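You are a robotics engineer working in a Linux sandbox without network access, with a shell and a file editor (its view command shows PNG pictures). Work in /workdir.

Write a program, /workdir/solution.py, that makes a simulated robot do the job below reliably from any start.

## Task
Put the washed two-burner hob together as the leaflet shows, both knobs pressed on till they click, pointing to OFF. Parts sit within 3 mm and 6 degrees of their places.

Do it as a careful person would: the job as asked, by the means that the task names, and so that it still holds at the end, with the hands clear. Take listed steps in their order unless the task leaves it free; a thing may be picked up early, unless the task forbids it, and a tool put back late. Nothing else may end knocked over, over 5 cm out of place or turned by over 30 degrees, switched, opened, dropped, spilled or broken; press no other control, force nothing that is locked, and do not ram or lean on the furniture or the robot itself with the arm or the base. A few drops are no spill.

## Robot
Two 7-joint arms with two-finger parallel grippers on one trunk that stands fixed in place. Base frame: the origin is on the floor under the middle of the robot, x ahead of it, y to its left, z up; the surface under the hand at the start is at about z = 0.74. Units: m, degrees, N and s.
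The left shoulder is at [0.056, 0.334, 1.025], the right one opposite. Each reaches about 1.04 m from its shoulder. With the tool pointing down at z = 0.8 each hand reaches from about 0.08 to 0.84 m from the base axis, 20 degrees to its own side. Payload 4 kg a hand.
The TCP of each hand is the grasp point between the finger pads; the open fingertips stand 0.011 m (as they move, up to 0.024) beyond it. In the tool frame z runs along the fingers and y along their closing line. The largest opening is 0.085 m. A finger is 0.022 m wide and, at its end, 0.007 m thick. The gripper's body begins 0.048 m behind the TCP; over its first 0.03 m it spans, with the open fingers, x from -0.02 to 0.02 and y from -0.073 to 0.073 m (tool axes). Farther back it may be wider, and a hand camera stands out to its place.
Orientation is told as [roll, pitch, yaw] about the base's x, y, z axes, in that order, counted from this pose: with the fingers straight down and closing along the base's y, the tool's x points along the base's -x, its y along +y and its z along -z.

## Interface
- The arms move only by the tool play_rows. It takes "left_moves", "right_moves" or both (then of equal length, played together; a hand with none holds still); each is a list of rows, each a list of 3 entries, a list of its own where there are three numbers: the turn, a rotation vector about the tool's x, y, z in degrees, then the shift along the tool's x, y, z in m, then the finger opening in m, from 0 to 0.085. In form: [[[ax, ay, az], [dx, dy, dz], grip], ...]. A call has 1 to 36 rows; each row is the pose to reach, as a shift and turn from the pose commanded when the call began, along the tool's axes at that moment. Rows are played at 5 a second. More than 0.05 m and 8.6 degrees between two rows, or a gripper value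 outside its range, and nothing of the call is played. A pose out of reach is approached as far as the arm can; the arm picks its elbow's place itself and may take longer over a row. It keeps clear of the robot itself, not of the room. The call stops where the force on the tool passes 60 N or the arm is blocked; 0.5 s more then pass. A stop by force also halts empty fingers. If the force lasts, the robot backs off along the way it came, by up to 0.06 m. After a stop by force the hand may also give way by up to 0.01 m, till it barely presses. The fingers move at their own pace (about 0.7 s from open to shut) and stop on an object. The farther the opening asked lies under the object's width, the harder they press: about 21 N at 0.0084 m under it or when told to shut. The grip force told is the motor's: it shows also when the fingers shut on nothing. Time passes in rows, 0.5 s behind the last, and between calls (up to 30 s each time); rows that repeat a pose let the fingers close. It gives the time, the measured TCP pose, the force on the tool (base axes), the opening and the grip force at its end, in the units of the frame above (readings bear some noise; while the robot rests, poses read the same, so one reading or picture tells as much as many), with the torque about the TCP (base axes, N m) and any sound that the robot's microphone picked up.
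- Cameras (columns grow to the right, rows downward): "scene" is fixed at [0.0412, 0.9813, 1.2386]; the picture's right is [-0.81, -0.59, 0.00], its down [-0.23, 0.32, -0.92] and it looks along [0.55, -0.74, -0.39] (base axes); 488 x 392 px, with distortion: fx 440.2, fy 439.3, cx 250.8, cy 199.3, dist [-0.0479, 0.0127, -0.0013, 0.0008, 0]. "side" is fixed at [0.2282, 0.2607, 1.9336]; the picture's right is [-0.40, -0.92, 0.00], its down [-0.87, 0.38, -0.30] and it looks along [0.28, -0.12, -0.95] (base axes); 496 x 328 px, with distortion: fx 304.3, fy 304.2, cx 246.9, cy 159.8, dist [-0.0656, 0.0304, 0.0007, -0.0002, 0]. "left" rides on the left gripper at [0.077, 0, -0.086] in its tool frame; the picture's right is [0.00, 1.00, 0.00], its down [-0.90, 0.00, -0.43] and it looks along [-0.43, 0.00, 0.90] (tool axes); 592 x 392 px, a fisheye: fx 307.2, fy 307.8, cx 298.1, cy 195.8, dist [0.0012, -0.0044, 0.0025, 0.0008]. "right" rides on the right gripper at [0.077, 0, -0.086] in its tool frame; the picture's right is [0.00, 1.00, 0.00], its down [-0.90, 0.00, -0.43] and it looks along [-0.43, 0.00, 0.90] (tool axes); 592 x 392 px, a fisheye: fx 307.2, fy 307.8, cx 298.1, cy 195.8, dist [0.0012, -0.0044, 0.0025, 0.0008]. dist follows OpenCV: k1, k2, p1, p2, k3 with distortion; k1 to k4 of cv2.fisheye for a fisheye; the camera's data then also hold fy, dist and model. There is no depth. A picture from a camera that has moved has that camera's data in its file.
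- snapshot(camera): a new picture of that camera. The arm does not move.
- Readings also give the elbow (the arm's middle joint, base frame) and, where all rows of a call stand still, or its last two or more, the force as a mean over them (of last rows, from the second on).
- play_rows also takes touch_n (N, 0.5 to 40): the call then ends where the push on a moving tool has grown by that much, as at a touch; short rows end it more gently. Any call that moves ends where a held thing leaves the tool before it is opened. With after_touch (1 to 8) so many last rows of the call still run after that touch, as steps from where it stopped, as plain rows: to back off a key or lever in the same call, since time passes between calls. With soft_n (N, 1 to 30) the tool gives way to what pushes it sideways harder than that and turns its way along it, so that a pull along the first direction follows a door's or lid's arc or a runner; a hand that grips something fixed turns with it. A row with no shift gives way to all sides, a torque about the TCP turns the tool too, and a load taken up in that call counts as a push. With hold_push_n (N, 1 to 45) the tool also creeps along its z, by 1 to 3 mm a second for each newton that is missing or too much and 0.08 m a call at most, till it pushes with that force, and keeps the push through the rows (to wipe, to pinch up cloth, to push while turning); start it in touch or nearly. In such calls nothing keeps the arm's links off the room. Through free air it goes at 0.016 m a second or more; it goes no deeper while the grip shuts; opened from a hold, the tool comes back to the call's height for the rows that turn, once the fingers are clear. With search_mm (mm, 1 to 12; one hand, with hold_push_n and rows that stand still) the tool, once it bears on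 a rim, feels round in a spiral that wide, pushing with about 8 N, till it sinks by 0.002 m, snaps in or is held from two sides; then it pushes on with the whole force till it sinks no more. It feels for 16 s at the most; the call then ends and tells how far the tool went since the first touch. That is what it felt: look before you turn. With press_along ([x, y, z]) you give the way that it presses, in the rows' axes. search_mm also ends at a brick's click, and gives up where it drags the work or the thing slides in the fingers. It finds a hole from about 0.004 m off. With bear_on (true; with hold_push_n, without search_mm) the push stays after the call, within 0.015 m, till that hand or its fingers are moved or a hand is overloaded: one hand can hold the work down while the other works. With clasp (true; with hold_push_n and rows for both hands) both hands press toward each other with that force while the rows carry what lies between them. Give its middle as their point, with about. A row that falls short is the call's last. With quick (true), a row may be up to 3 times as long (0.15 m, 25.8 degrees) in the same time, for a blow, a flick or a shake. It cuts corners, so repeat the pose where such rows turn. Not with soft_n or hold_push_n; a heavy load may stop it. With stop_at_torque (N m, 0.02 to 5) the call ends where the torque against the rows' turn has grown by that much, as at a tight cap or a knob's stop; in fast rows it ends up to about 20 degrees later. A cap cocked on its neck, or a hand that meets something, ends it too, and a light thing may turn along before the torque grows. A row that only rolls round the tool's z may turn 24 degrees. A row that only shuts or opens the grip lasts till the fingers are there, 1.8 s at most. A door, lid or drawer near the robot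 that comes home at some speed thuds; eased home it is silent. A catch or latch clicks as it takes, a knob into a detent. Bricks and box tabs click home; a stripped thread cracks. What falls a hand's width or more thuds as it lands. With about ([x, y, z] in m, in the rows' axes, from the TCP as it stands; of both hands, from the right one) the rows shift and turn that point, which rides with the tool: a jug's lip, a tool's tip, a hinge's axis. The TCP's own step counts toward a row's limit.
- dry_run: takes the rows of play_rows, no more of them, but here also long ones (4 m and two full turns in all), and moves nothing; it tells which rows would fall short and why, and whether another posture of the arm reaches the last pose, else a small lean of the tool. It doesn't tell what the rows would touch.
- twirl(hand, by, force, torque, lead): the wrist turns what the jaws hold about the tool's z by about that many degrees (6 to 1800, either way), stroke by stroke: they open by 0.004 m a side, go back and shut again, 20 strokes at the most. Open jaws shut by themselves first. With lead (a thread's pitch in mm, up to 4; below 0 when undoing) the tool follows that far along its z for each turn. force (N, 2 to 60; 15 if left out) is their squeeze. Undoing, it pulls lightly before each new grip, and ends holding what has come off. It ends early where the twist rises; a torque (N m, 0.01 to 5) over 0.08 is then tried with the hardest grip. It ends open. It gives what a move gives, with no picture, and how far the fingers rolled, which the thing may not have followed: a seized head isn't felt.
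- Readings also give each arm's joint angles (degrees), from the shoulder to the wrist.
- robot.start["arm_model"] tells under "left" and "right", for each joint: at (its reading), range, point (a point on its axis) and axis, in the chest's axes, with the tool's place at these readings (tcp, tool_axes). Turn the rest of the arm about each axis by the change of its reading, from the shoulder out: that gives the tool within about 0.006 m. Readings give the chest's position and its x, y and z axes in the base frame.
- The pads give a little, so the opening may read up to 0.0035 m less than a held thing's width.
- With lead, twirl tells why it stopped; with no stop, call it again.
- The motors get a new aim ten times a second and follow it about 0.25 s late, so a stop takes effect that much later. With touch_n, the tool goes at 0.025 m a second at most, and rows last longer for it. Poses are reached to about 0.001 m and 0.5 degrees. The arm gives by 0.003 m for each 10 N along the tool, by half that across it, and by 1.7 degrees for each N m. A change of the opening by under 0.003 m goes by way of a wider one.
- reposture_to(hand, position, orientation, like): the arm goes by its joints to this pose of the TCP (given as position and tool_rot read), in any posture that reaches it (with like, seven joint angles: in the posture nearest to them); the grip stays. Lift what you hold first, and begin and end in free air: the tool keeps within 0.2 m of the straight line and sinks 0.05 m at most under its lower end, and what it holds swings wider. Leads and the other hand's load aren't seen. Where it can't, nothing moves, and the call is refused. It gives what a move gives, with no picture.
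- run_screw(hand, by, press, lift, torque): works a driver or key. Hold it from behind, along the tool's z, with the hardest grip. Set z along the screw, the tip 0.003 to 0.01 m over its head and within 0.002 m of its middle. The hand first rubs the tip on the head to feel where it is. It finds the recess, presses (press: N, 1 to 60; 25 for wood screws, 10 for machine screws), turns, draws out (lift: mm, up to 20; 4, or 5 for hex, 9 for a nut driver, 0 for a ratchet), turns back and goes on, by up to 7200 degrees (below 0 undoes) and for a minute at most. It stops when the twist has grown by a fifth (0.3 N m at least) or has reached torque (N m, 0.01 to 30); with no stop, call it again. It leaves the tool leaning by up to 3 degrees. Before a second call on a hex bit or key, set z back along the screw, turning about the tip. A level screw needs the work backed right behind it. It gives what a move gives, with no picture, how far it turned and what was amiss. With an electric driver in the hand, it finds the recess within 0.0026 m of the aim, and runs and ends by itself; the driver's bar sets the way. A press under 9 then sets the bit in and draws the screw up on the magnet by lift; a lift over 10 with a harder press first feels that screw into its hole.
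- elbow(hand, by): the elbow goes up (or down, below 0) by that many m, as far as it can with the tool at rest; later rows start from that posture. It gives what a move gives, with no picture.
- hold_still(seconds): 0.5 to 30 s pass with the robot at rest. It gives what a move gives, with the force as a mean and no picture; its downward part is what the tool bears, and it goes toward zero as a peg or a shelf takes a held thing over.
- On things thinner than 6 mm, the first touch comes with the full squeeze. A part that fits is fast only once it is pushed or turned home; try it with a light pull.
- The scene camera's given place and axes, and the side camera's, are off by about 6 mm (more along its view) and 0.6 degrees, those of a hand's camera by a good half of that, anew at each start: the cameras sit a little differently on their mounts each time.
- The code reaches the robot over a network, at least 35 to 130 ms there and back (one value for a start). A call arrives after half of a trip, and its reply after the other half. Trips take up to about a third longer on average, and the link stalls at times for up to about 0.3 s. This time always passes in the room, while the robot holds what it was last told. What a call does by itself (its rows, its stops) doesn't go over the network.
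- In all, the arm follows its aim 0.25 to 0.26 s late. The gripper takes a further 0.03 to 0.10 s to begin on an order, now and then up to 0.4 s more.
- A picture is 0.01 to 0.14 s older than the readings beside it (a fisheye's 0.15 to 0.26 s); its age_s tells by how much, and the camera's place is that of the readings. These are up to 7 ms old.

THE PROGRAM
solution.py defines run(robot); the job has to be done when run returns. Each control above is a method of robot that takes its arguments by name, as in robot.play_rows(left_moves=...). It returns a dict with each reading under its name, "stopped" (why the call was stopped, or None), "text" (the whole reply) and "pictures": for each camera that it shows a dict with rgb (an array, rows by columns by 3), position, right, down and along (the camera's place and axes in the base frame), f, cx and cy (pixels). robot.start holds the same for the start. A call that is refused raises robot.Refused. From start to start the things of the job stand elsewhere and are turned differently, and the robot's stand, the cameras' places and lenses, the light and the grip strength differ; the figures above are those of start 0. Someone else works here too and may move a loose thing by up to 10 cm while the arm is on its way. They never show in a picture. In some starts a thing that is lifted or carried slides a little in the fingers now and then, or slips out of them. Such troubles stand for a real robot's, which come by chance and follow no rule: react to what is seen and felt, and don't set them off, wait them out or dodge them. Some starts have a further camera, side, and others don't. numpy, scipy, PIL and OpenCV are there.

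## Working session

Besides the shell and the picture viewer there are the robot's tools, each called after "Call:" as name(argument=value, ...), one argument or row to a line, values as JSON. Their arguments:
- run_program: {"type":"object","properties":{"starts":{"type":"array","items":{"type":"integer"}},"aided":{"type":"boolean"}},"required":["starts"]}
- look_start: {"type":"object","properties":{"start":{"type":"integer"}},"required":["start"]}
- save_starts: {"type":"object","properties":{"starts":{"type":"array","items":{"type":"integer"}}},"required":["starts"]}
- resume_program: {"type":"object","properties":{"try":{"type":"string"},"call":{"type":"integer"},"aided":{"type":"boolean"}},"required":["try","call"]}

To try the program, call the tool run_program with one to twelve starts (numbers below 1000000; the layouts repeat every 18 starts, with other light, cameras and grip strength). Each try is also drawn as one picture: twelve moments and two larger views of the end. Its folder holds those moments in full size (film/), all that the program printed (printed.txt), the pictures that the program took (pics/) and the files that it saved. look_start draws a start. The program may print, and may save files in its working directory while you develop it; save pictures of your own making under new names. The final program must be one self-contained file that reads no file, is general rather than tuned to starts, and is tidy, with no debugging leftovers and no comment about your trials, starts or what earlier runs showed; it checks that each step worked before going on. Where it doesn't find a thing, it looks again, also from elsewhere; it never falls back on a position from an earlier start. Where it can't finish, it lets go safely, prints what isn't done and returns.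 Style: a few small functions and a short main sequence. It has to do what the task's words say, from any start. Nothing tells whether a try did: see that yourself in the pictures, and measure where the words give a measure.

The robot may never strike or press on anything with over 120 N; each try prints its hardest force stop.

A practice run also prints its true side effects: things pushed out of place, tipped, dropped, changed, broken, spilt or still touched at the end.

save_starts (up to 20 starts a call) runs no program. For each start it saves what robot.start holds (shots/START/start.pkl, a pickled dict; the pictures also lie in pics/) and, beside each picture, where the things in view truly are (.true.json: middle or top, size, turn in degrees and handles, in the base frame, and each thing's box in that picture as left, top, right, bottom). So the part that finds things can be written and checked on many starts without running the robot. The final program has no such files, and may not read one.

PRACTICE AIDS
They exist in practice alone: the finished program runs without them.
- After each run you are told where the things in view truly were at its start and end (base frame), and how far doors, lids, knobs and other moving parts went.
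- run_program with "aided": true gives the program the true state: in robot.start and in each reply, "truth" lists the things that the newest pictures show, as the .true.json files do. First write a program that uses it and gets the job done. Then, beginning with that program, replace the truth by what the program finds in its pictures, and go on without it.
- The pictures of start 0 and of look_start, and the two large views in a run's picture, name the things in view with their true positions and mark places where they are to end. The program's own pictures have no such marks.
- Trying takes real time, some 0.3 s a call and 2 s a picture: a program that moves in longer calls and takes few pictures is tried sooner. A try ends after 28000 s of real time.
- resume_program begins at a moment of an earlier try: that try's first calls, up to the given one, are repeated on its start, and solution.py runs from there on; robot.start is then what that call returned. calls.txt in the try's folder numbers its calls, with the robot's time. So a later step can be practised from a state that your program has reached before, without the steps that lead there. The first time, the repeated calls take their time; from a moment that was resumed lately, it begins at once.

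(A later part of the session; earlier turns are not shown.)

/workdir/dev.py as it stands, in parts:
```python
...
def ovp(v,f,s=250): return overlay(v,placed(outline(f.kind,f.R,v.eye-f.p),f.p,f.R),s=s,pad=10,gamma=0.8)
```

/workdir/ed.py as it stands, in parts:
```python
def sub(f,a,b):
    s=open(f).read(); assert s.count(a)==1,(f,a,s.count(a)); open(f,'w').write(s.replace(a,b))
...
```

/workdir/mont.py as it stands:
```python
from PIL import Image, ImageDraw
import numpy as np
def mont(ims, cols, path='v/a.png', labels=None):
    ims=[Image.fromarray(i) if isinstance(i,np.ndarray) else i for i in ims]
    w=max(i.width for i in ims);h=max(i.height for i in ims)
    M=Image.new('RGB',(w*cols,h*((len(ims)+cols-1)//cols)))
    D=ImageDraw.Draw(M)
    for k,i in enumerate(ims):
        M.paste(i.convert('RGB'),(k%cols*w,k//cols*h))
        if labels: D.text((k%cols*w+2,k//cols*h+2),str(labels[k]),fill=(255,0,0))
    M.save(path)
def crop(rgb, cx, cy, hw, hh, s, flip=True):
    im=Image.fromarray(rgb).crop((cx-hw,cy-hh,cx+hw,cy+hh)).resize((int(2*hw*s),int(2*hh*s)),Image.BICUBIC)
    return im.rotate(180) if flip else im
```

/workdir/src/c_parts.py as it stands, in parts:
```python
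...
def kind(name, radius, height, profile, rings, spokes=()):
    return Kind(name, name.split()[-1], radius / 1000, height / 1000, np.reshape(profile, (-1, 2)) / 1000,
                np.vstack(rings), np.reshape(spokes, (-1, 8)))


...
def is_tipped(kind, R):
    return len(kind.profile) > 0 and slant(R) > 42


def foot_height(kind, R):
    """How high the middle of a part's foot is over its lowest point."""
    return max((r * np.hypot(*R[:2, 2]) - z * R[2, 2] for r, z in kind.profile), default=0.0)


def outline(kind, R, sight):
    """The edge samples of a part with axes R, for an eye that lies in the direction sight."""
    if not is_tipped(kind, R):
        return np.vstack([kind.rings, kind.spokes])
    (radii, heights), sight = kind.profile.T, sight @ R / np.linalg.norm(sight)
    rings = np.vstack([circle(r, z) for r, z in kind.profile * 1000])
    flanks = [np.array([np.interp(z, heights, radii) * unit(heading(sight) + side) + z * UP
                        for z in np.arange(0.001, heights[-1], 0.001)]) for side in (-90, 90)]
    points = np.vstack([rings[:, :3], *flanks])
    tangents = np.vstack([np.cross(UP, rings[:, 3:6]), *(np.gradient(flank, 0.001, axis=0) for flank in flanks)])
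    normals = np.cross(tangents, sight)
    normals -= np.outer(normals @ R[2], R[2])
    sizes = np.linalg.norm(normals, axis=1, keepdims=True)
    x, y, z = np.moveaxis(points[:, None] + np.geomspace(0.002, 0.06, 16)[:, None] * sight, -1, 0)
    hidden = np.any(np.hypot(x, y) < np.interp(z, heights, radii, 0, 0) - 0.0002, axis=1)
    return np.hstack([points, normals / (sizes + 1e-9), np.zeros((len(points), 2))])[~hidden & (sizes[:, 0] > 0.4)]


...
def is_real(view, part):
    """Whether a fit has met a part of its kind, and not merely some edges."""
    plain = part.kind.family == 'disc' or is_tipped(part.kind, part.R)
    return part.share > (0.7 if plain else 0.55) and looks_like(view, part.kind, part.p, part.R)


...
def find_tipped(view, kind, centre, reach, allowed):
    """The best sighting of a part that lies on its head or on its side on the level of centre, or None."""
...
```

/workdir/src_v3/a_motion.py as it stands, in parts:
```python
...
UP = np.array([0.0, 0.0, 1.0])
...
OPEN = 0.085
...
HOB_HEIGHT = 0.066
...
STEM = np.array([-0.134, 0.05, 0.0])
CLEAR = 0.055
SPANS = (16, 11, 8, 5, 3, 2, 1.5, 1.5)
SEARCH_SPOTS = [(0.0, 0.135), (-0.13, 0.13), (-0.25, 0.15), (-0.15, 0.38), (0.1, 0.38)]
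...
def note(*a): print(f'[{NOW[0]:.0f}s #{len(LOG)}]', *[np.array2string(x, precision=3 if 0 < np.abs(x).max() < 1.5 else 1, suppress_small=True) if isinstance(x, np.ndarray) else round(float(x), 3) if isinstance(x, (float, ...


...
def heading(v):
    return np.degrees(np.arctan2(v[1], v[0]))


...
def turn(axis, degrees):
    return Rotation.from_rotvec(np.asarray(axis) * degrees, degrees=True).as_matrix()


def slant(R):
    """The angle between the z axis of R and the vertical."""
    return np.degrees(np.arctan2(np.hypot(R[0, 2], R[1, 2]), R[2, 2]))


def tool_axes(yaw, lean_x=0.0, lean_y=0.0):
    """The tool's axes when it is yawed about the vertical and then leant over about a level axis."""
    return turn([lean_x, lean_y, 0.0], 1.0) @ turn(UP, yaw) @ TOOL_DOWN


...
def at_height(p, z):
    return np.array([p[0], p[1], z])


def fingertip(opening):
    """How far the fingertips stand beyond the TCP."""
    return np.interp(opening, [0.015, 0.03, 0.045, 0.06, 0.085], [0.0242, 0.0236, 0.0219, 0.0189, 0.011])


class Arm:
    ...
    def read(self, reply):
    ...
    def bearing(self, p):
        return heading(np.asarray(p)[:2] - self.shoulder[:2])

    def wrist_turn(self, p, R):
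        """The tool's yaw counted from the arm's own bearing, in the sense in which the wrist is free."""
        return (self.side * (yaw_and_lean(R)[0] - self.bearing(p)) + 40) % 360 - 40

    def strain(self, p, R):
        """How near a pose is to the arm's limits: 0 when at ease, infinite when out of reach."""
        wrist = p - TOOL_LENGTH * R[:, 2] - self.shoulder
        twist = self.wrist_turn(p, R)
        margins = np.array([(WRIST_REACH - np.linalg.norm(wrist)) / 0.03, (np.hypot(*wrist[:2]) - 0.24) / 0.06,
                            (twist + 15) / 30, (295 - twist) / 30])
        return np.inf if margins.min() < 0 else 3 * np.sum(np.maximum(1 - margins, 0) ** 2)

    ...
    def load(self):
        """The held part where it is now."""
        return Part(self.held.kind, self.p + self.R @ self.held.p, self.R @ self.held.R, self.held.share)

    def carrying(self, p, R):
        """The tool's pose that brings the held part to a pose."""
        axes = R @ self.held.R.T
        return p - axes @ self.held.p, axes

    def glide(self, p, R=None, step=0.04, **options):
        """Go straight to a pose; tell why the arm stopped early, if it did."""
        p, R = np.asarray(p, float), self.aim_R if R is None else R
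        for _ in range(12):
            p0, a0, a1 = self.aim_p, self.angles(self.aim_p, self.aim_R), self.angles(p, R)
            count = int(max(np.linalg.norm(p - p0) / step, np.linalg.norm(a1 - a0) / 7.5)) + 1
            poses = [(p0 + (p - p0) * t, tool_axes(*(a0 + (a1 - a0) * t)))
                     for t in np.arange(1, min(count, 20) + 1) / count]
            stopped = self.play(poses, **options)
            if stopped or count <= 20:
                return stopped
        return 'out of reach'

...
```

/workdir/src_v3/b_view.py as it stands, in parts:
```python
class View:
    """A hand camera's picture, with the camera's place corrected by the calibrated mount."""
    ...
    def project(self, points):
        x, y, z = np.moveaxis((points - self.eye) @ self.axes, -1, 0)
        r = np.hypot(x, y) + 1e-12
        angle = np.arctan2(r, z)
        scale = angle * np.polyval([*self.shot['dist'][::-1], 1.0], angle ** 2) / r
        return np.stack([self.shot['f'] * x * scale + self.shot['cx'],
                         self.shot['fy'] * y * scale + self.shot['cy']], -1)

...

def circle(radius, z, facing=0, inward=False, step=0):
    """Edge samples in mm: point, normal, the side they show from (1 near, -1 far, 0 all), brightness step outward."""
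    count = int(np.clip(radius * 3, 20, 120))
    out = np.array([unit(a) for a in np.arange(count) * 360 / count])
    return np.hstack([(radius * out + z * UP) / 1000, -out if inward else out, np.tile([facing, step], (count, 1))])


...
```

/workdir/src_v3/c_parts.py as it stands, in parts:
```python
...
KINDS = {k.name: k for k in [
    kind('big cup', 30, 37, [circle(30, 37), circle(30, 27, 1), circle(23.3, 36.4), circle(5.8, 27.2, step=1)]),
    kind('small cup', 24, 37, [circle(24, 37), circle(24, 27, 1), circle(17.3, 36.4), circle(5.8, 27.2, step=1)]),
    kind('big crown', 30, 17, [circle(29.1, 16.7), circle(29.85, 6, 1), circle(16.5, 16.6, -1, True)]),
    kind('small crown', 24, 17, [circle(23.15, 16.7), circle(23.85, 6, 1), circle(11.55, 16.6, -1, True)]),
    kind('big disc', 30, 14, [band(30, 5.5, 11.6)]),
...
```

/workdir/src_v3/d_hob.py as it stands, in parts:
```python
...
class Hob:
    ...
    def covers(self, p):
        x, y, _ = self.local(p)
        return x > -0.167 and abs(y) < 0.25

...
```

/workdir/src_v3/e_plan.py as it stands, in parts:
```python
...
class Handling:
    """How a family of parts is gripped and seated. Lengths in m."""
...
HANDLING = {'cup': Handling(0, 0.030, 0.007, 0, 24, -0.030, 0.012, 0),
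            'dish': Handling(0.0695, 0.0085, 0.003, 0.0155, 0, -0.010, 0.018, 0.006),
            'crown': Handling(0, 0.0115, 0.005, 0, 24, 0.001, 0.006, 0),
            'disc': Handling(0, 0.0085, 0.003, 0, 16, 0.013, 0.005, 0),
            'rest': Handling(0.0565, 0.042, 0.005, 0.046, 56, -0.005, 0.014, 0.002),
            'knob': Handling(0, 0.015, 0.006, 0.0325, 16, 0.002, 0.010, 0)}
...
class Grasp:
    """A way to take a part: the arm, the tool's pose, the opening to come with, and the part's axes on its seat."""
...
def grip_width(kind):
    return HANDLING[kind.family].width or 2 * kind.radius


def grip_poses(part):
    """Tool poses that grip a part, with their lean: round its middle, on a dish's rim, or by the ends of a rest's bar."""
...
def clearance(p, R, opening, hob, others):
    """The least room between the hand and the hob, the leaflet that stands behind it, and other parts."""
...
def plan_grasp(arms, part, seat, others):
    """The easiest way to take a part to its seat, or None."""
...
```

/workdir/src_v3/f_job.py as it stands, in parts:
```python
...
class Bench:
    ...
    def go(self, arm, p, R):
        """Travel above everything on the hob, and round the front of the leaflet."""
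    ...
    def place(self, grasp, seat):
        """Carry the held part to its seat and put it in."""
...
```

```bash
cd /workdir && cat src/e_plan.py src/f_job.py
```

```text
@dataclass
class Handling:
    """How a family of parts is gripped and seated. Lengths in m."""
    offset: float   # of the grip point from the part's axis, along the closing line
    height: float   # of the grip point over the part's foot
    depth: float    # of the fingertips beyond the grip point
    width: float    # between the pads, or 0 for the part's diameter
    lean: int       # the most that the tool may lean about its closing line, in degrees
    seat: float     # the height of the seated part's foot over the hob's top
    entry: float    # how far above that the part first meets its seat
    release: float  # how far above that it is let go, for want of room for the fingers; or 0


HANDLING = {'cup': Handling(0, 0.030, 0.007, 0, 24, -0.030, 0.012, 0),
            'dish': Handling(0.0695, 0.0085, 0.003, 0.0155, 0, -0.010, 0.018, 0.006),
            'crown': Handling(0, 0.0115, 0.005, 0, 24, 0.001, 0.006, 0),
            'disc': Handling(0, 0.0085, 0.003, 0, 16, 0.013, 0.005, 0),
            'rest': Handling(0.0565, 0.042, 0.005, 0.046, 56, -0.005, 0.014, 0.002),
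            'knob': Handling(0, 0.015, 0.006, 0.0325, 16, 0.002, 0.010, 0)}
STEPS = [(family, side) for family in HANDLING for side in ('left', 'right')]


class Seat:
    """The place of one part in the hob's frame, and the turns about the vertical in which it may end there."""

    def __init__(self, hob, family, side):
        self.step, self.side, self.clicks = (family, side), 1 if side == 'left' else -1, family == 'knob'
        self.kind = KINDS.get(family) or KINDS[f'{hob.size(self.side)} {family}']
        self.name = f'{side} {self.kind.name}'
        self.p = (STEM if family == 'knob' else WELL) * [1, self.side, 1] + HANDLING[family].seat * UP
        self.turns = {'knob': [0], 'rest': [45, 135, 225, 315]}.get(family, range(0, 360, 15))

    def holds(self, hob, part):
        """Whether a part sits here."""
        miss = hob.local(part.p) - self.p
        twist = min(abs(wrap(heading(part.R[:, 0]) - hob.yaw - angle)) for angle in self.turns)
        return (np.hypot(*miss[:2]) < 0.0022 and abs(miss[2]) < 0.0025 and slant(part.R) < 3.5
                and (twist < 4 or not len(self.kind.spokes)))


@dataclass(eq=False)
class Grasp:
    """A way to take a part: the arm, the tool's pose, the opening to come with, and the part's axes on its seat."""
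    arm: Arm
    p: np.ndarray
    R: np.ndarray
    opening: float
    final: np.ndarray


def grip_width(kind):
    return HANDLING[kind.family].width or 2 * kind.radius


def grip_poses(part):
    """Tool poses that grip a part, with their lean: round its middle, on a dish's rim, or by the ends of a rest's bar."""
    handling = HANDLING[part.kind.family]
    for yaw in range(0, 360, 90 if part.kind.family == 'rest' else 15):
        upright = part.R @ tool_axes(yaw)
        for offset in {handling.offset, -handling.offset}:
            point = part.p + offset * upright[:, 1] + handling.height * part.R[:, 2]
            for lean in range(-min(handling.lean, 16), handling.lean + 1, 8):
                R = upright @ turn([0, 1, 0], lean)
                yield point + (handling.depth - fingertip(grip_width(part.kind))) * R[:, 2], R, lean


def hand_spheres(opening):
    """The hand as spheres in the tool's frame: x, y, z and radius."""
    half, tip = opening / 2, fingertip(opening)
    finger = [(0.007, half + 0.004, tip - 0.004, 0.004), (0.005, half + 0.007, tip - 0.013, 0.007),
              (0.005, half + 0.007, tip - 0.03, 0.007), (0.007, half + 0.02, tip - 0.052, 0.013),
              (0.006, 0.03 + 0.66 * half, -0.066, 0.015)]
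    return np.array([(a * x, b * y, z, r) for x, y, z, r in finger for a in (-1, 1) for b in (-1, 1)]
                    + [(0, 0, -0.095, 0.045), (0, 0, -0.17, 0.05), (0, 0, -0.25, 0.055), (*CAMERA_IN_TOOL, 0.028)])


def clearance(p, R, opening, hob, others):
    """The least room between the hand and the hob, the leaflet that stands behind it, and other parts."""
    spheres = hand_spheres(opening)
    centres = p + spheres[:, :3] @ R.T
    x, y, z = hob.local(centres).T
    gaps = [[np.abs(x + 0.02) - 0.147, np.abs(y) - 0.25, z],
            [0.89 * (0.16 - x) + 0.45 * (z + HOB_HEIGHT), np.abs(y) - 0.27, z - 0.2]]
    gaps += [[np.linalg.norm((centres - other.p)[:, :2], axis=1) - other.kind.radius,
              centres[:, 2] - other.p[2] - other.kind.height] for other in others]
    return min(np.min(np.linalg.norm(np.maximum(sides, 0), axis=0) - spheres[:, 3]) for sides in gaps)


def plan_grasp(arms, part, seat, others):
    """The easiest way to take a part to its seat, or None."""
    best, best_cost = None, np.inf
    opening = min(grip_width(part.kind) + 0.02, OPEN)
    for arm in arms:
        hob = arm.hob
        target = hob.point(seat.p)
        for p, R, lean in grip_poses(part):
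            cost = (arm.strain(p, R) + arm.strain(p + (hob.p[2] + CLEAR - part.p[2]) * UP, R) + (lean / 16) ** 2
                    + 0.002 * abs(arm.wrist_turn(p, R) - arm.wrist_turn(arm.p, arm.R)) + 2 * abs(target[1] - arm.shoulder[1]))
            if cost < best_cost:
                cost += max(0.0, 3 - clearance(p, R, opening, hob, others) / 0.005) ** 3
            for angle in seat.turns if cost < best_cost else []:
                final = hob.R @ turn(UP, angle)
                spin = final @ part.R.T
                there, axes = target + spin @ (p - part.p), spin @ R
                total = (cost + arm.strain(there, axes) + arm.strain(there + (CLEAR - seat.p[2]) * UP, axes)
                         + 0.003 * abs(arm.wrist_turn(there, axes) - arm.wrist_turn(p, R)))
                if total < best_cost:
                    best, best_cost = Grasp(arm, p, R, opening, final), total
    if best: best.cost = best_cost  # DEBUG
    return best


def refit(views, part, shift=0.002, tilt=3):
    """Measure a part anew, starting from where it is thought to be."""
    spread = [shift] * 3 + [tilt, tilt, 5 if len(part.kind.spokes) else 0.01]
    found = max((measure(views, part.kind, part.p, part.R, spread, SPANS[start:]) for start in (5, 2, 0)),
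                key=lambda found: found.share)
    LOG[-1].update(part=(found.kind.name, found.p, found.R), guess=(part.p, part.R))  # DEBUG
    return found


def measure_load(arm):
    """See how the held part lies in the fingers now."""
    view, guess = arm.look(), arm.load()
    if not arm.holds():
        raise Trouble(f'the {guess.kind.name} slipped out of the fingers')
    part = refit([view], guess)
    if part.share < 0.6:
        note('in hand poor', part.share)  # DEBUG
        pivot = arm.p + fingertip(arm.width) * arm.R[:, 2]
        planes = [(pivot + T @ (guess.p - pivot) - sag * UP, T @ guess.R) for T in tilts(7, 3) for sag in (0, 0.006)]
        part = max(filter(None, [part, find_askew(view, guess.kind, planes, 0.015)]), key=lambda part: part.share)
    note('in hand', (part.p - guess.p) @ arm.R * 1000, Rotation.from_matrix(arm.R.T @ part.R @ guess.R.T @ arm.R).as_rotvec(degrees=True), part.share, 'w', arm.width * 1000)  # DEBUG
    if part.share < 0.5 or slant(guess.R.T @ part.R) > 12:
        raise Trouble(f'the {guess.kind.name} hangs askew in the fingers')
    arm.take(part)


def descend(part, grasp):
    """Bring the open fingers down round a part, having seen that it is still there. Gives the part as seen."""
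    arm, handling = grasp.arm, HANDLING[part.kind.family]
    rise = (part.kind.height - handling.height + handling.depth + 0.012) * UP
    arm.grip = grasp.opening
    arm.move(grasp.p + rise + 0.02 * UP, grasp.R, step=0.025)
    arm.move(grasp.p + rise, step=0.005, touch_n=4)
    seen = refit([arm.look()], part, 0.002, 0.1 if slant(part.R) < 1 else 2)
    note('near', (seen.p - part.p) * 1000, seen.share)  # DEBUG
    if seen.share < 0.5 or gap(seen.p, part.p) > 0.005:
        raise Trouble(f'the {part.kind.name} is no longer where it was')
    seen.p[2] = part.p[2]
    goal = grasp.p + seen.p - part.p
    stopped = arm.glide(arm.aim_p + goal + 0.004 * UP - arm.p, step=0.004, touch_n=4)
    stopped = stopped or arm.glide(arm.aim_p + goal - arm.p, step=0.002, touch_n=4)
    note('down', bool(stopped), (arm.p - goal) * 1000, 'lean', slant(-grasp.R), 'twist', arm.wrist_turn(grasp.p, grasp.R), 'cost', grasp.cost)  # DEBUG
    if arm.p[2] - goal[2] > 0.003:
        raise Trouble(f'the fingers met something on the way down to the {part.kind.name}')
    return seen


def feel_along_rim(arm, opening):
    """A dish is held well only where the pads lie flat on its rim, and so close furthest: feel for such a spot."""
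    dish, p, R = arm.load(), arm.aim_p, arm.aim_R
    for angle in (6, -6, -12, 12, 3, -3, -9, 9):
        note('rim', arm.width * 1000)  # DEBUG
        if arm.width < grip_width(dish.kind):
            return
        arm.set_grip(opening)
        spin = turn(dish.R[:, 2], angle)
        arm.move(dish.p + spin @ (p - dish.p), spin @ R, step=0.005)
        arm.set_grip(0)


def pick(part, grasp):
    """Grip a part, see that the grip holds, and lift it clear."""
    arm, family = grasp.arm, part.kind.family
    seen = descend(part, grasp)
    arm.set_grip(0)
    arm.take(seen)
    arm.held.p[1] = ((part.p - grasp.p) @ grasp.R)[1]
    note('grip', arm.width * 1000, arm.reply[arm.name + '_finger_force'])  # DEBUG
    if abs(arm.width - grip_width(part.kind)) > 0.004:
        arm.set_grip(grasp.opening)
        raise Trouble(f'the fingers did not get hold of the {part.kind.name}')
    if family == 'dish':
        feel_along_rim(arm, grasp.opening)
        arm.move(arm.aim_p + 0.04 * UP, step=0.01)
        measure_load(arm)
    arm.move(at_height(arm.aim_p, grasp.p[2] + arm.hob.p[2] + CLEAR - part.p[2]), step=0.02)


def insert(arm, seat, final):
    """Lower the held part into its seat, feeling for the way in if it meets a rim. Tells whether it went home."""
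    handling, target = HANDLING[seat.kind.family], arm.hob.point(seat.p)

    def miss():
        return arm.load().p - target

    def lower():
        arm.glide(arm.aim_p + ((handling.release or -0.006) - miss()[2]) * UP, step=0.002, touch_n=8)
        note('seat', bool(arm.reply['stopped']), miss() * 1000, arm.force)  # DEBUG
        for _ in range(3):
            if handling.release and np.hypot(*miss()[:2]) > 0.0005:
                arm.glide(arm.aim_p - miss() * [1, 1, 0], touch_n=4)
        if handling.release: note('centred', miss() * 1000)  # DEBUG
        return not arm.holds() or (arm.clicked if seat.clicks else miss()[2] < handling.release + 0.003)

    arm.move(*arm.carrying(target + (handling.entry + 0.012) * UP, final), step=0.015)
    measure_load(arm)
    arm.move(*arm.carrying(target + (handling.entry + 0.009) * UP, final), step=0.002)
    for rise in (0.006, 0.003):
        arm.move(arm.aim_p - miss() + (handling.entry + rise) * UP, step=0.002)
    note('above', miss() * 1000)  # DEBUG
    if lower():
        return True
    arm.play([(arm.aim_p, arm.aim_R)] * 5, hold_push_n=10, search_mm=3, press_along=(-UP @ arm.aim_R).tolist())
    note('push', miss() * 1000, arm.force, arm.reply['stopped'])  # DEBUG
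    return not arm.holds() or lower()


def withdraw(arm):
    """Open the fingers a little, take them straight up, and open them wide."""
    if arm.grip == 0:
        arm.set_grip(arm.width + 0.012)
    arm.glide(arm.aim_p + 0.012 * UP, step=0.006)
    arm.glide(at_height(arm.aim_p, max(arm.aim_p[2], arm.hob.p[2] + CLEAR + 0.025)))
    arm.set_grip(OPEN)


class Bench:
    """The two arms, the parts that lie about, and the seats that are filled."""

    def __init__(self, robot):
        self.arms = [Arm(robot, 'left'), Arm(robot, 'right')]
        self.loose, self.filled = [], {}

    def use(self, arm):
        for other in self.arms:
            if other is not arm and not other.parked:
                other.park()

    def go(self, arm, p, R):
        """Travel above everything on the hob, and round the front of the leaflet."""
        self.use(arm)
        height, step = max(p[2], min(arm.aim_p[2], 0.95)), 0.025 if arm.holds() else 0.04
        start, end = arm.hob.local(arm.aim_p), arm.hob.local(p)
        if abs(start[1] - end[1]) > 0.1:
            for (x, y, _), axes in ((start, arm.aim_R), (end, R)):
                if x > 0.06:
                    arm.travel(at_height(arm.hob.point([0.03, y, 0]), height), axes, height, step=step)
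        arm.travel(p, R, height, step=step)

    def survey_pictures(self, arm, shift=0.0):
        self.use(arm)
        shots = []
        for x, y, lean in ((0.42, 0.45, 0), (0.68, 0.45, -12), (0.68, 0.15, -12), (0.42, 0.13, 0)):
            arm.travel(np.array([x - shift, arm.side * (y + shift), 1.05]), tool_axes(arm.side * 20, 0, lean), 1.0)
            shots.append(arm.picture())
        return shots

    def get_bearings(self):
        """Look over the table, find the hob, calibrate both hand cameras on its wells, and list the parts."""
        for arm in self.arms:
            arm.park()
        for shift in (0.0, 0.08):
            shots = {arm: self.survey_pictures(arm, shift) for arm in self.arms}
            hob = find_hob([View(shot, np.zeros(6)) for arm in self.arms for shot in shots[arm]])
            if hob:
                break
        else:
            raise Trouble('the hob was not found')
        for arm in self.arms[::-1]:
            self.use(arm)
            close = []
            for twist, lean in ((10, 15), (90, 25), (180, 5), (270, 15)):
                arm.travel(*arm.viewpoint(hob.point(WELL * arm.side), twist, lean, 0.2), hob.p[2] + CLEAR + 0.02)
                close.append(arm.picture())
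            arm.mount, arm.hob, share = calibrate(shots[arm] + close, hob)
            note('cal', arm.name, arm.mount * ([1000] * 3 + [1] * 3), arm.hob.p * 1000, arm.hob.yaw, arm.hob.big_side, share)  # DEBUG
            if share < 0.6:
                raise Trouble(f'the {arm.name} camera could not be calibrated')
        self.loose = distinct([part for arm in self.arms for shot in shots[arm]
                               for part in on_table(arm.hob, View(shot, arm.mount), shot['tcp'] + [0.03, 0, 0], 0.3)])
        note('seen', len(self.loose), sorted((round(float(part.share), 2), part.kind.name) for part in self.loose)[:3])  # DEBUG

    def remember(self, seen):
        self.loose = seen + [old for old in self.loose if all(gap(old.p, new.p) > 0.03 for new in seen)]

    def astray(self, hob, view, kind, centre, reach):
        """The parts of a kind that a picture shows on the hob or aslant, other than on a filled seat."""
        taken = [hob.point(seat.p) for seat in self.filled.values() if seat.kind.family == kind.family]

        def free(p):
            return all(gap(p, other) > 0.02 for other in taken)

        levels = np.arange(-0.03, 0.045, 0.012) if hob.covers(centre) else np.arange(-HOB_HEIGHT, -0.03, 0.012)
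        planes = [(at_height(centre, hob.p[2] + z), T) for z in levels for T in tilts(10, 2)]
        found = (find_parts(view, [kind], at_height(centre, hob.p[2]), 2 * reach, lambda p: free(p) and hob.covers(p))
                 + [find_askew(view, kind, planes, reach, free)])
        note('astray', [(part.p, round(slant(part.R)), part.share) for part in found if part], true_places(kind))  # DEBUG
        return distinct(filter(None, found))

    def search(self, kind, last_seen, everywhere):
        """Look for a part that is not on the list, from further off and from two sides. Tells whether it was found."""
        hob, known = self.arms[0].hob, sum(part.kind is kind for part in self.loose)
        spots = sorted((hob.point([x, side * y, 0]) for x, y in SEARCH_SPOTS * everywhere for side in (1, -1)),
                       key=lambda spot: gap(spot, last_seen))
        for spot, twist in [(last_seen, 20), (last_seen, 200)] + [(spot, twist) for twist in (20, 200) for spot in spots]:
            arm = self.arms[int(hob.local(spot)[1] < 0)]
            spot = at_height(spot, hob.p[2] if hob.covers(spot) else hob.table)
            self.go(arm, *arm.viewpoint(spot, twist, 5, 0.3))
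            view = arm.look()
            self.remember(on_table(arm.hob, view, spot, 0.22))
            note('search', spot, twist, [q.p for q in self.loose if q.kind is kind], true_places(kind))  # DEBUG
            if sum(part.kind is kind for part in self.loose) <= known:
                self.remember(self.astray(arm.hob, view, kind, spot, 0.1))
            if sum(part.kind is kind for part in self.loose) > known:
                return True

    def approach(self, seat):
        """Bring a hand over a part for this seat and see how it lies. Gives the part and the grasp."""
        looked, last_seen = None, self.arms[0].hob.point(seat.p)
        for _ in range(8):
            if not any(part.kind is seat.kind for part in self.loose) and not self.search(seat.kind, last_seen, True):
                raise Trouble(f'no {seat.kind.name} was found')
            part = max((part for part in self.loose if part.kind is seat.kind), key=lambda part: seat.side * part.p[1])
            self.loose.remove(part)
            grasp = plan_grasp(self.arms, part, seat, self.loose)
            if not grasp:
                raise Trouble(f'the {seat.kind.name} is out of reach')
            arm, last_seen = grasp.arm, part.p
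            above = grasp.p + (arm.hob.p[2] + CLEAR - part.p[2]) * UP
            if looked is arm and np.linalg.norm(above - arm.p) < 0.02:
                arm.move(above, grasp.R)
                return part, grasp
            self.go(arm, above, grasp.R)
            view, looked = arm.look(), arm
            seen = on_table(arm.hob, view, part.p, 0.15)
            if part.p[2] > arm.hob.table + 0.004 or slant(part.R) > 2:
                seen += [found for found in [refit([view], part, 0.006, 4)] if is_real(view, found)]
            note('look', arm.name, part.p, [(q.kind.name, round(float(q.share), 2), round(gap(q.p, part.p) * 1000)) for q in seen])  # DEBUG
            self.remember(seen)
            if not any(found.kind is seat.kind and gap(found.p, part.p) < 0.11 for found in seen):
                self.search(seat.kind, last_seen, False)
                looked = None
        raise Trouble(f'the {seat.kind.name} could not be pinned down')

    def place(self, grasp, seat):
        """Carry the held part to its seat and put it in."""
        arm = grasp.arm
        above = at_height(arm.hob.point(seat.p), arm.hob.p[2] + CLEAR)
        for _ in range(3):
            self.go(arm, *arm.carrying(above, grasp.final))
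            measure_load(arm)
            if insert(arm, seat, grasp.final):
                return
        raise Trouble(f'the {seat.kind.name} does not go in')

    def put_back(self, grasp):
        """Set down what is still in the fingers where it was taken from, high enough for a part that dangles."""
        arm = grasp.arm
        if gap(arm.p, grasp.p) > 0.03:
            self.go(arm, at_height(grasp.p, arm.hob.p[2] + CLEAR + 2 * arm.held.kind.radius), grasp.R)
            arm.glide(grasp.p + arm.held.kind.radius * 2 * UP)
        arm.glide(at_height(arm.aim_p, grasp.p[2] - 0.003), step=0.005, touch_n=6)

    def is_seated(self, arm, seat):
        """Look at a seat, from more sides if in doubt. A part that lies there amiss goes back on the list."""
        guess, views = Part(seat.kind, arm.hob.point(seat.p), arm.hob.R @ turn(UP, seat.turns[0]), 0), []
        for twist in (None, 20, 200):
            if twist:
                self.go(arm, *arm.viewpoint(guess.p, twist, 10, 0.2))
            views.append(arm.look())
            part = refit(views, guess, tilt=0.1 if seat.kind.family == 'disc' else 3)
            note('check', (part.p - guess.p) * 1000, Rotation.from_matrix(part.R @ guess.R.T).as_rotvec(degrees=True), part.share, true_places(seat.kind, guess.p))  # DEBUG
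            if is_real(views[-1], part) and seat.holds(arm.hob, part):
                return True
        self.filled.pop(seat.step, None)
        parts = [part] + [refit(views, rough, 0.004) for rough in self.astray(arm.hob, views[-1], seat.kind, guess.p, 0.04)]
        self.remember(distinct([part for part in parts if is_real(views[-1], part)]))
        return False

    def fill(self, seat):
        """Get a part onto a seat, and try again when something goes wrong."""
        TAG[0] = seat.name; note('=====', TAG[0])  # DEBUG
        for _ in range(8):
            part, grasp = self.approach(seat)
            arm, known = grasp.arm, len(self.loose)
            arm.clicked = False
            try:
                pick(part, grasp)
                self.place(grasp, seat)
            except Trouble as trouble:
                note('TROUBLE', trouble, arm.p)  # DEBUG
                if arm.holds():
                    self.put_back(grasp)
            last_seen = arm.load().p if arm.grip == 0 else part.p
            withdraw(arm)
            if gap(last_seen, arm.hob.point(seat.p)) < 0.05 and self.is_seated(arm, seat) and arm.clicked >= seat.clicks:
                self.filled[seat.step] = seat
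                return
            if len(self.loose) == known:
                self.search(seat.kind, last_seen, False)
        raise Trouble(f'the {seat.name} could not be seated')

    def inspect(self):
        """Look at the topmost parts once more; a seat whose part has shifted counts as open again."""
        for seat in sorted(self.filled.values(), key=lambda seat: seat.side):
            if seat.kind.family in ('disc', 'rest', 'knob'):
                TAG[0] = 'inspect ' + seat.name; note('=====', TAG[0])  # DEBUG
                arm = self.arms[seat.side < 0]
                self.go(arm, *arm.viewpoint(arm.hob.point(seat.p), 110, 10, 0.22))
                self.is_seated(arm, seat)

    def to_do(self):
        return [step for step in STEPS if step not in self.filled]

    def stand_back(self):
        """Set down whatever is held right where the hand is, and take both hands away."""
        for arm in self.arms:
            try:
                if arm.holds():
                    arm.glide(at_height(arm.aim_p, arm.hob.table), step=0.005, touch_n=6)
                    withdraw(arm)
                if not arm.parked:
                    arm.park()
            except arm.robot.Refused as refusal:
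                print(f'The {arm.name} arm stays where it is: {refusal}')


def true_places(kind, near=None):  # DEBUG
    return [(t['centre'][:2], t['foot_top_z'], t['yaw'], t['tilt']) for t in TRUTH[0] or [] if all(w in t['name'] for w in kind.name.split()) and (near is None or gap(np.array(t['centre']), near) < 0.05)]  # DEBUG


def run(robot):
    bench = Bench(robot)
    try:
        bench.get_bearings()
        for _ in range(3):
            for step in bench.to_do():
                bench.fill(Seat(bench.arms[0].hob, *step))
            bench.inspect()
            if not bench.to_do():
                break
    except (Trouble, robot.Refused) as trouble:
        print('Stopped:', trouble)
    finally:  # DEBUG
        pickle.dump(LOG, open('log.pkl', 'wb')); pickle.dump(ERR, open('err.pkl', 'wb'))  # DEBUG
    bench.stand_back()
    if bench.to_do():
        print('Not done:', ', '.join(f'{side} {family}' for family, side in bench.to_do()))
```

```bash
cd /workdir && cat ed.py inject.py dev.py t22.py summ2.py; ls; ls runs 2>/dev/null | tail -5
```

```text
def sub(f,a,b):
    s=open(f).read(); assert s.count(a)==1,(f,a,s.count(a)); open(f,'w').write(s.replace(a,b))
A,B,C,D,E,F=['src/'+n+'.py' for n in 'a_motion b_view c_parts d_hob e_plan f_job'.split()]


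class Clumsy:
    """Development only: lets parts fall at random, to try out the recovery."""
    def __init__(self, robot, rate, families):
        self.r, self.rate, self.families, self.rng, self.count, self.width = robot, rate, families, np.random.default_rng(), {}, {}
    def __getattr__(self, name):
        return getattr(self.r, name)
    def play_rows(self, **kw):
        key = [k for k in kw if k.endswith('_moves')][0]; hand = key[:-6]; rows = kw[key]
        w = self.width.get(hand, 0)
        if len(kw) == 1 and rows[0][2] == 0 and len(rows) > 1 and 0.002 < w < 0.07 and self.count.get(TAG[0], 0) < 2 and TAG[0].split()[-1] in self.families:
            hits = np.flatnonzero(self.rng.random(len(rows)) < self.rate)
            if len(hits):
                k = int(hits[0]); self.count[TAG[0]] = self.count.get(TAG[0], 0) + 1
                rows = [[a, b, g if i < k else min(w + 0.02, OPEN)] for i, (a, b, g) in enumerate(rows[:k + 2])]
                self.r.play_rows(**{key: rows})
                self.r.hold_still(seconds=1)
                reply = self.r.play_rows(**{key: [[[0, 0, 0], [0, 0, 0], 0]]})
                self.width[hand] = reply[hand + '_gripper_width']
                T = {}
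                for cam in ('scene', 'side'):
                    try: T.update({(t['name'], tuple(t['centre'])): t for t in self.r.snapshot(camera=cam)['truth']})
                    except self.r.Refused: pass
                odd = [(t['name'], t['centre'], t['foot_top_z'][0], t['tilt']) for t in T.values() if 'hob' not in t['name'] and (t['tilt'] > 3 or all(x in t['name'] for x in TAG[0].split()[1:]) and gap(np.array(t['centre']), np.array(reply[hand + '_position'])) < 0.2)]
                note('INJECT', np.array(reply[hand + '_position']), odd)
                return dict(reply, stopped='stopped: the held thing left the tool; the commanded pose is now the measured one')
        reply = self.r.play_rows(**kw)
        self.width[hand] = reply[hand + '_gripper_width']
        return reply


_run = run
def run(robot):
    _run(Clumsy(robot, 0.025, ('cup', 'dish', 'crown', 'disc', 'rest', 'knob')))
import glob, pickle, sys
from mont import *
src=''.join(open(f).read() for f in sorted(glob.glob('/workdir/src/*.py')))
exec(compile(src,'src','exec'))
np.set_printoptions(precision=3, suppress=True, linewidth=200)
def datasets():
    return {f.split('/')[1]:pickle.load(open(f,'rb')) for f in sorted(glob.glob('runs/*/data.pkl'))}
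def overlay(view, edges, s=3, pad=15, gamma=1.0, mask=False):
    index,pix,_,_,_=edge_profiles(view,edges,2)
    allp=view.project(edges[:,:3])
    lo=np.maximum(np.floor(allp.min(0))-pad,0).astype(int); hi=np.minimum(np.ceil(allp.max(0))+pad,view.rgb.shape[1::-1]).astype(int)
    im=(255*(view.rgb/255)**gamma).astype(np.uint8)
    if mask: im[view.clear==0]=im[view.clear==0]//2+np.array([0,80,0],np.uint8)
    im=im[lo[1]:hi[1],lo[0]:hi[0]]
    if s>20: s=s/max(im.shape)
    im=cv2.resize(im,None,fx=s,fy=s,interpolation=cv2.INTER_CUBIC)
    for p in pix:
        q=((p-lo+0.5)*s-0.5).round().astype(int); cv2.circle(im,tuple(q),1,(255,0,0),-1)
    return im
def kname(n):
    w=n.split()
    return (w[0]+' ' if w[0] in('big','small') else '')+w[-1]
def truth_parts(T):
    return [(kname(t['name']),np.array([t['centre'][0],t['centre'][1],t['foot_top_z'][0]]),t) for t in T if 'hob' not in t['name']]
def circ(radius, z, facing=0, inward=False, step=0, count=60):
    out = np.array([unit(a) for a in np.arange(count) * 360 / count])
    return np.hstack([(radius * out + z * UP) / 1000, -out if inward else out, np.tile([facing, step], (count, 1))])
Kind.edges=property(lambda k: np.vstack([k.rings,k.spokes]))
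def ovp(v,f,s=250): return overlay(v,placed(outline(f.kind,f.R,v.eye-f.p),f.p,f.R),s=s,pad=10,gamma=0.8)
exec(open('dev.py').read())
import time
ims=[];labs=[]
for d,n,idx,p,z in [('19','small cup',(30,31),[0.488,-0.208,0.76],.74),('20','big cup',(19,20),[0.398,0.308,0.764],.74),('21','small cup',(24,25),[0.577,-0.011,0.826],.806),('22','big disc',(86,87),[0.396,0.324,0.747],.74),('23','big disc',(79,80),[0.482,0.45,0.747],.74),('25','small cup',(30,31),[0.436, -0.197, 0.76],.74)]:
    L=pickle.load(open(f'runs/023_start{d}/log.pkl','rb'))
    for i in idx:
        s=L[i-1]; v=View(s,s['mount']); t0=time.time()
        f=find_tipped(v,KINDS[n],at_height(np.array(p)+[0.04,-0.03,0],z),0.1,lambda p:True)
        if not f: print(d,i,None); continue
        print(d,i,round(f.share,2),round(slant(f.R)),(f.p+f.R[:,2]*f.kind.height/2-p)*1000,round(time.time()-t0,1))
        ims.append(ovp(v,f)); labs.append(f'{d}:{i}')
mont(ims,4,labels=labs)
import sys,glob,re
from collections import Counter
for d in sorted(glob.glob('runs/'+sys.argv[1]+'*')):
    L=open(d+'/notes.txt').read().splitlines(); tag=''; c=Counter(); out=[]
    for l in L:
        if '=====' in l: tag=l.split('===== ')[1]; continue
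        l=re.sub(r'np.float64|array','',l)
        if 'INJECT' in l:
            c['inj']+=1
            odd=eval(l[l.index('] [',l.index('INJECT'))+2:])
            if any(o[3]>3 for o in odd): out.append(f'{tag} {l.split("]")[0]}] fell: '+str([o for o in odd if o[3]>3]))
        elif 'TROUBLE' in l:
            if 'left the tool' in l: c['drop']+=1
            elif 'no longer' in l: c['moved']+=1
            else: out.append(tag+' '+l[:140])
        elif 'STOP' in l and not re.search('left the tool|it sank',l): out.append(tag+' '+l[:140])
        elif '] search' in l: c['search']+=1
        elif '] push' in l: c['push']+=1
        elif '] astray' in l: c['astray']+=1
        elif '] check' in l: c['check']+=1
        elif '] seen' in l and 'seen 12' not in l: out.append(l[:80])
    print('#####',d[5:],L[-1].split(']')[0],dict(c),open(d+'/printed.txt').read().strip().split('Not done')[0][:200])
    for o in out: print('    ',o[:230])
G.pkl
build.sh
cal.pkl
cam.py
collect_main.py
dev.py
ed.py
exp1.py
exp2.py
exp3.py
exp4.py
fits.pkl
inject.py
knobs.pkl
lib0.py
lib1.py
mont.py
notes.txt
ov.py
ov2.py
pics
raw.py
runs
shots
solution.py
solution_good_019.py
src
src_v1
src_v2
src_v3
start0
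summ.py
summ2.py
t1.py
t10.py
t11.py
t12.py
t13.py
t14.py
t15.py
t16.py
t17.py
t18.py
t19.py
t2.py
t20.py
t21.py
t22.py
t3.py
t4.py
t5.py
t6.py
t7.py
t8.py
t9.py
v
023_start22
023_start23
023_start24
023_start25
023_start26
```

```bash
cd /workdir && cp -r src src_v4 && cat > e1.py <<'EOF'
exec(open('ed.py').read())
sub(A,"np.linalg.norm(a1 - a0) / 7.5)","np.linalg.norm(a1 - a0) / 7)")
sub(A,"CLEAR = 0.055\n","CORNER = np.array([-0.115, 0.18, 0.0])\nCLEAR = 0.055\n")
sub(C,'''    R: np.ndarray
    share: float

''','''    R: np.ndarray
    share: float

    @property
    def bottom(self):
        return self.p[2] - foot_height(self.kind, self.R)

    @property
    def tipped(self):
        return is_tipped(self.kind, self.R)

''')
sub(C,"np.vstack([circle(r, z) for r, z in kind.profile * 1000])","np.vstack([circle(r, z, count=60) for r, z in kind.profile * 1000])")
sub(B,"def circle(radius, z, facing=0, inward=False, step=0):","def circle(radius, z, facing=0, inward=False, step=0, count=0):")
sub(B,"    count = int(np.clip(radius * 3, 20, 120))","    count = count or int(np.clip(radius * 3, 20, 120))")
sub(C,"plain = part.kind.family == 'disc' or is_tipped(part.kind, part.R)","plain = part.kind.family == 'disc' or part.tipped")
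sub(E,"Handling(0, 0.030, 0.007, 0, 24,","Handling(0, 0.030, 0.007, 0, 48,")
sub(E,'''    """A way to take a part: the arm, the tool's pose, the opening to come with, and the part's axes on its seat."""
    arm: Arm
    p: np.ndarray
    R: np.ndarray
    opening: float
    final: np.ndarray
''','''    """A way to take a part: the arm, the tool's pose, the opening to come with, and the part's pose to end in."""
    arm: Arm
    p: np.ndarray
    R: np.ndarray
    opening: float
    target: np.ndarray
    final: np.ndarray
''')
sub(E,'''def hand_spheres(opening):''','''def tipped_grip_poses(part):
    """Tool poses that grip a tipped part with the fingertips' lower corners, closing level and square to its axis."""
    point = part.p + HANDLING[part.kind.family].height * part.R[:, 2]
    point[2] = max(point[2] - 0.01, part.bottom + 0.0005)
    for yaw in heading(part.R[:, 2]) + np.arange(0, 360, 15 if slant(part.R) > 170 else 180):
        for lean in (-40, -24, 0, 24, 40):
            R = tool_axes(yaw) @ turn([0, 1, 0], lean)
            yield point - R @ [-0.01 * np.sign(lean), 0, fingertip(grip_width(part.kind))], R, lean


def endings(arm, part, seat, R):
    """The poses to which a tool with axes R may bring a part: on its seat, or first upright on the hob's corner."""
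    if not part.tipped:
        return [(arm.hob.point(seat.p), arm.hob.R @ turn(UP, angle)) for angle in seat.turns]
    corner = arm.hob.point(CORNER * [1, arm.side, 1])
    from_aside = tool_axes(arm.bearing(corner) + arm.side * 135)
    return [(corner, from_aside @ turn([0, 1, 0], lean) @ R.T @ part.R) for lean in range(-24, 81, 8)]


def hand_spheres(opening):''')
sub(E,'''    """The least room between the hand and the hob, the leaflet that stands behind it, and other parts."""''','''    """The least room between the hand and the table, the hob, the leaflet that stands behind it, and other parts."""''')
sub(E,'''    gaps = [[np.abs(x + 0.02) - 0.147, np.abs(y) - 0.25, z],
''','''    own_floor = 0.02 * (spheres[:, 2] > -0.04)
    gaps = [[z + HOB_HEIGHT + own_floor], [np.abs(x + 0.02) - 0.147, np.abs(y) - 0.25, z + own_floor * hob.covers(p)],
''')
s=open(E).read()
i=s.index('def plan_grasp')
s=s[:i]+'''def plan_grasp(arms, part, seat, others):
    """The easiest way to take a part to its seat, or None."""
    best, best_cost = None, np.inf
    opening = min(grip_width(part.kind) + 0.02, OPEN)
    for arm in arms:
        safe = arm.hob.p[2] + CLEAR
        for p, R, lean in tipped_grip_poses(part) if part.tipped else grip_poses(part):
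            cost = (arm.strain(p, R) + arm.strain(p + (safe - part.bottom) * UP, R) + (lean / 16) ** 2
                    + 0.002 * abs(arm.wrist_turn(p, R) - arm.wrist_turn(arm.p, arm.R)))
            if cost < best_cost:
                cost += max(0.0, 3 - clearance(p, R, opening, arm.hob, others) / 0.005) ** 3
            for target, final in endings(arm, part, seat, R) if cost < best_cost else []:
                spin = final @ part.R.T
                there, axes = target + spin @ (p - part.p), spin @ R
                total = (cost + arm.strain(there, axes) + arm.strain(there + (safe - target[2]) * UP, axes)
                         + 0.003 * abs(arm.wrist_turn(there, axes) - arm.wrist_turn(p, R))
                         + 2 * abs(target[1] - arm.shoulder[1]) + (slant(final) / 12) ** 2)
                if total < best_cost:
                    best, best_cost = Grasp(arm, p, R, opening, target, final), total
    if best: best.cost = best_cost  # DEBUG
    return best
'''
open(E,'w').write(s)
sub(F,"grasp.p[2] + arm.hob.p[2] + CLEAR - part.p[2]), step=0.02)","grasp.p[2] + arm.hob.p[2] + CLEAR - part.bottom), step=0.02)")
sub(F,"above = grasp.p + (arm.hob.p[2] + CLEAR - part.p[2]) * UP","above = grasp.p + (arm.hob.p[2] + CLEAR - part.bottom) * UP")
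sub(F,'''    def put_back(self, grasp):''','''    def stand_up(self, grasp):
        """Swing the hand over so that a tipped part comes upright, and lower that onto the hob's corner."""
        arm = grasp.arm
        self.go(arm, *arm.carrying(grasp.target + (CLEAR + 0.02) * UP, grasp.final))
        note('swung', slant(grasp.final), slant(-arm.R), arm.reply[arm.name + '_joint angles'])  # DEBUG
        arm.glide(arm.aim_p + (grasp.target[2] - 0.002 - arm.load().bottom) * UP, step=0.003, touch_n=4)
        note('stood', bool(arm.reply['stopped']), (arm.load().bottom - grasp.target[2]) * 1000, arm.force)  # DEBUG

    def put_back(self, grasp):''')
sub(F,'''                self.place(grasp, seat)
            except''','''                self.stand_up(grasp) if part.tipped else self.place(grasp, seat)
            except''')
EOF
python e1.py && python t22.py && cat t16.py | head -40
```

```text
19 30 None
19 31 None
20 19 0.82 66 [ 0.285 -1.349 -0.774] 5.6
20 20 None
21 24 None
21 25 0.74 71 [-0.109 -1.231  1.289] 4.0
22 86 0.83 173 [ 0.502  0.476 -2.235] 0.2
22 87 0.77 180 [ 1.326  0.915 -1.405] 0.2
23 79 None
23 80 0.88 172 [-1.845  0.105 -1.78 ] 0.2
25 30 None
25 31 None
exec(open('t10.py').read().split("if __name__")[0])
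for st in range(18):
    arms,parts=layout(st); out=[]; done=[]
    for step in STEPS:
        seat=Seat(arms[0].hob,*step)
        c=[p for p in parts if p.kind is seat.kind]
        if not c: continue
        part=max(c,key=lambda p:seat.side*p.p[1]); parts.remove(part)
        g=plan_grasp(arms,part,seat,parts); hob=arms[0].hob
        spin=g.final@part.R.T; t=hob.point(seat.p); there,axes=t+spin@(g.p-part.p),spin@g.R
        oth=[q for q in done if gap(q.p,t)>0.02]
        cs=clearance(there+0.012*UP,axes,grip_width(part.kind)+0.012,hob,oth)
        cu=clearance(at_height(there,max(there[2]+0.06,hob.p[2]+0.08)),axes,OPEN,hob,oth)
        cl=clearance(g.p,g.R,g.opening,hob,parts)
        if min(cs,cu)<0.012 or cl<0.008: out.append(f'{seat.name} l{slant(-g.R):.0f} pick {cl*1000:.0f} seat {cs*1000:.0f} up {cu*1000:.0f}')
        done.append(Part(part.kind,t,g.final,1))
    print(st,' | '.join(out))
```

```bash
cd /workdir && cat mont.py && cat > t23.py <<'EOF'
exec(open('dev.py').read())
ims=[];labs=[]
is_real=lambda v,p: True
for d,n,idx,p,z in [('19','small cup',(30,31),[0.488,-0.208,0.76],.74),('20','big cup',(19,20),[0.398,0.308,0.764],.74),('21','small cup',(24,25),[0.577,-0.011,0.826],.806),('25','small cup',(30,31),[0.436, -0.197, 0.76],.74)]:
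    L=pickle.load(open(f'runs/023_start{d}/log.pkl','rb'))
    for i in idx:
        s=L[i-1]; v=View(s,s['mount'])
        f=find_tipped(v,KINDS[n],at_height(np.array(p),z),0.02,lambda p:True)
        print(d,i,round(f.share,2),round(slant(f.R)),round(heading(f.R[:,2])),(f.p+f.R[:,2]*f.kind.height/2-p)*1000,(f.bottom-z)*1000)
        c=v.project(np.array(p)).round().astype(int); 
        im=(255*(v.rgb/255)**0.7).astype(np.uint8)[max(c[1]-42,0):c[1]+42,max(c[0]-42,0):c[0]+42]
        ims+= [cv2.resize(im,None,fx=3.5,fy=3.5,interpolation=cv2.INTER_CUBIC),ovp(v,f,294)]; labs+=[f'{d}:{i}','']
mont(ims,4,labels=labs)
EOF
python t23.py
```

```text
from PIL import Image, ImageDraw
import numpy as np
def mont(ims, cols, path='v/a.png', labels=None):
    ims=[Image.fromarray(i) if isinstance(i,np.ndarray) else i for i in ims]
    w=max(i.width for i in ims);h=max(i.height for i in ims)
    M=Image.new('RGB',(w*cols,h*((len(ims)+cols-1)//cols)))
    D=ImageDraw.Draw(M)
    for k,i in enumerate(ims):
        M.paste(i.convert('RGB'),(k%cols*w,k//cols*h))
        if labels: D.text((k%cols*w+2,k//cols*h+2),str(labels[k]),fill=(255,0,0))
    M.save(path)
def crop(rgb, cx, cy, hw, hh, s, flip=True):
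    im=Image.fromarray(rgb).crop((cx-hw,cy-hh,cx+hw,cy+hh)).resize((int(2*hw*s),int(2*hh*s)),Image.BICUBIC)
    return im.rotate(180) if flip else im
19 30 0.69 68 0 [  0.125 -13.744   0.771] 0.1841884783922998
19 31 0.7 71 102 [-0.074 -0.104 -1.449] -1.504220159694647
20 19 0.82 66 -172 [ 0.288 -1.347 -0.78 ] -1.2458614430086445
20 20 0.69 68 -171 [ 2.248 -0.637  0.153] -0.403020339214466
21 24 0.7 69 114 [-0.619 -0.511  0.923] 0.6714917257572006
21 25 0.74 71 115 [-0.207 -1.196  1.083] 1.09385923202876
25 30 0.69 70 -111 [ 1.906 -1.139 -2.999] -3.1089502011579784
25 31 0.65 70 -110 [-0.217 -0.521 -3.115] -3.2161510009345307
```

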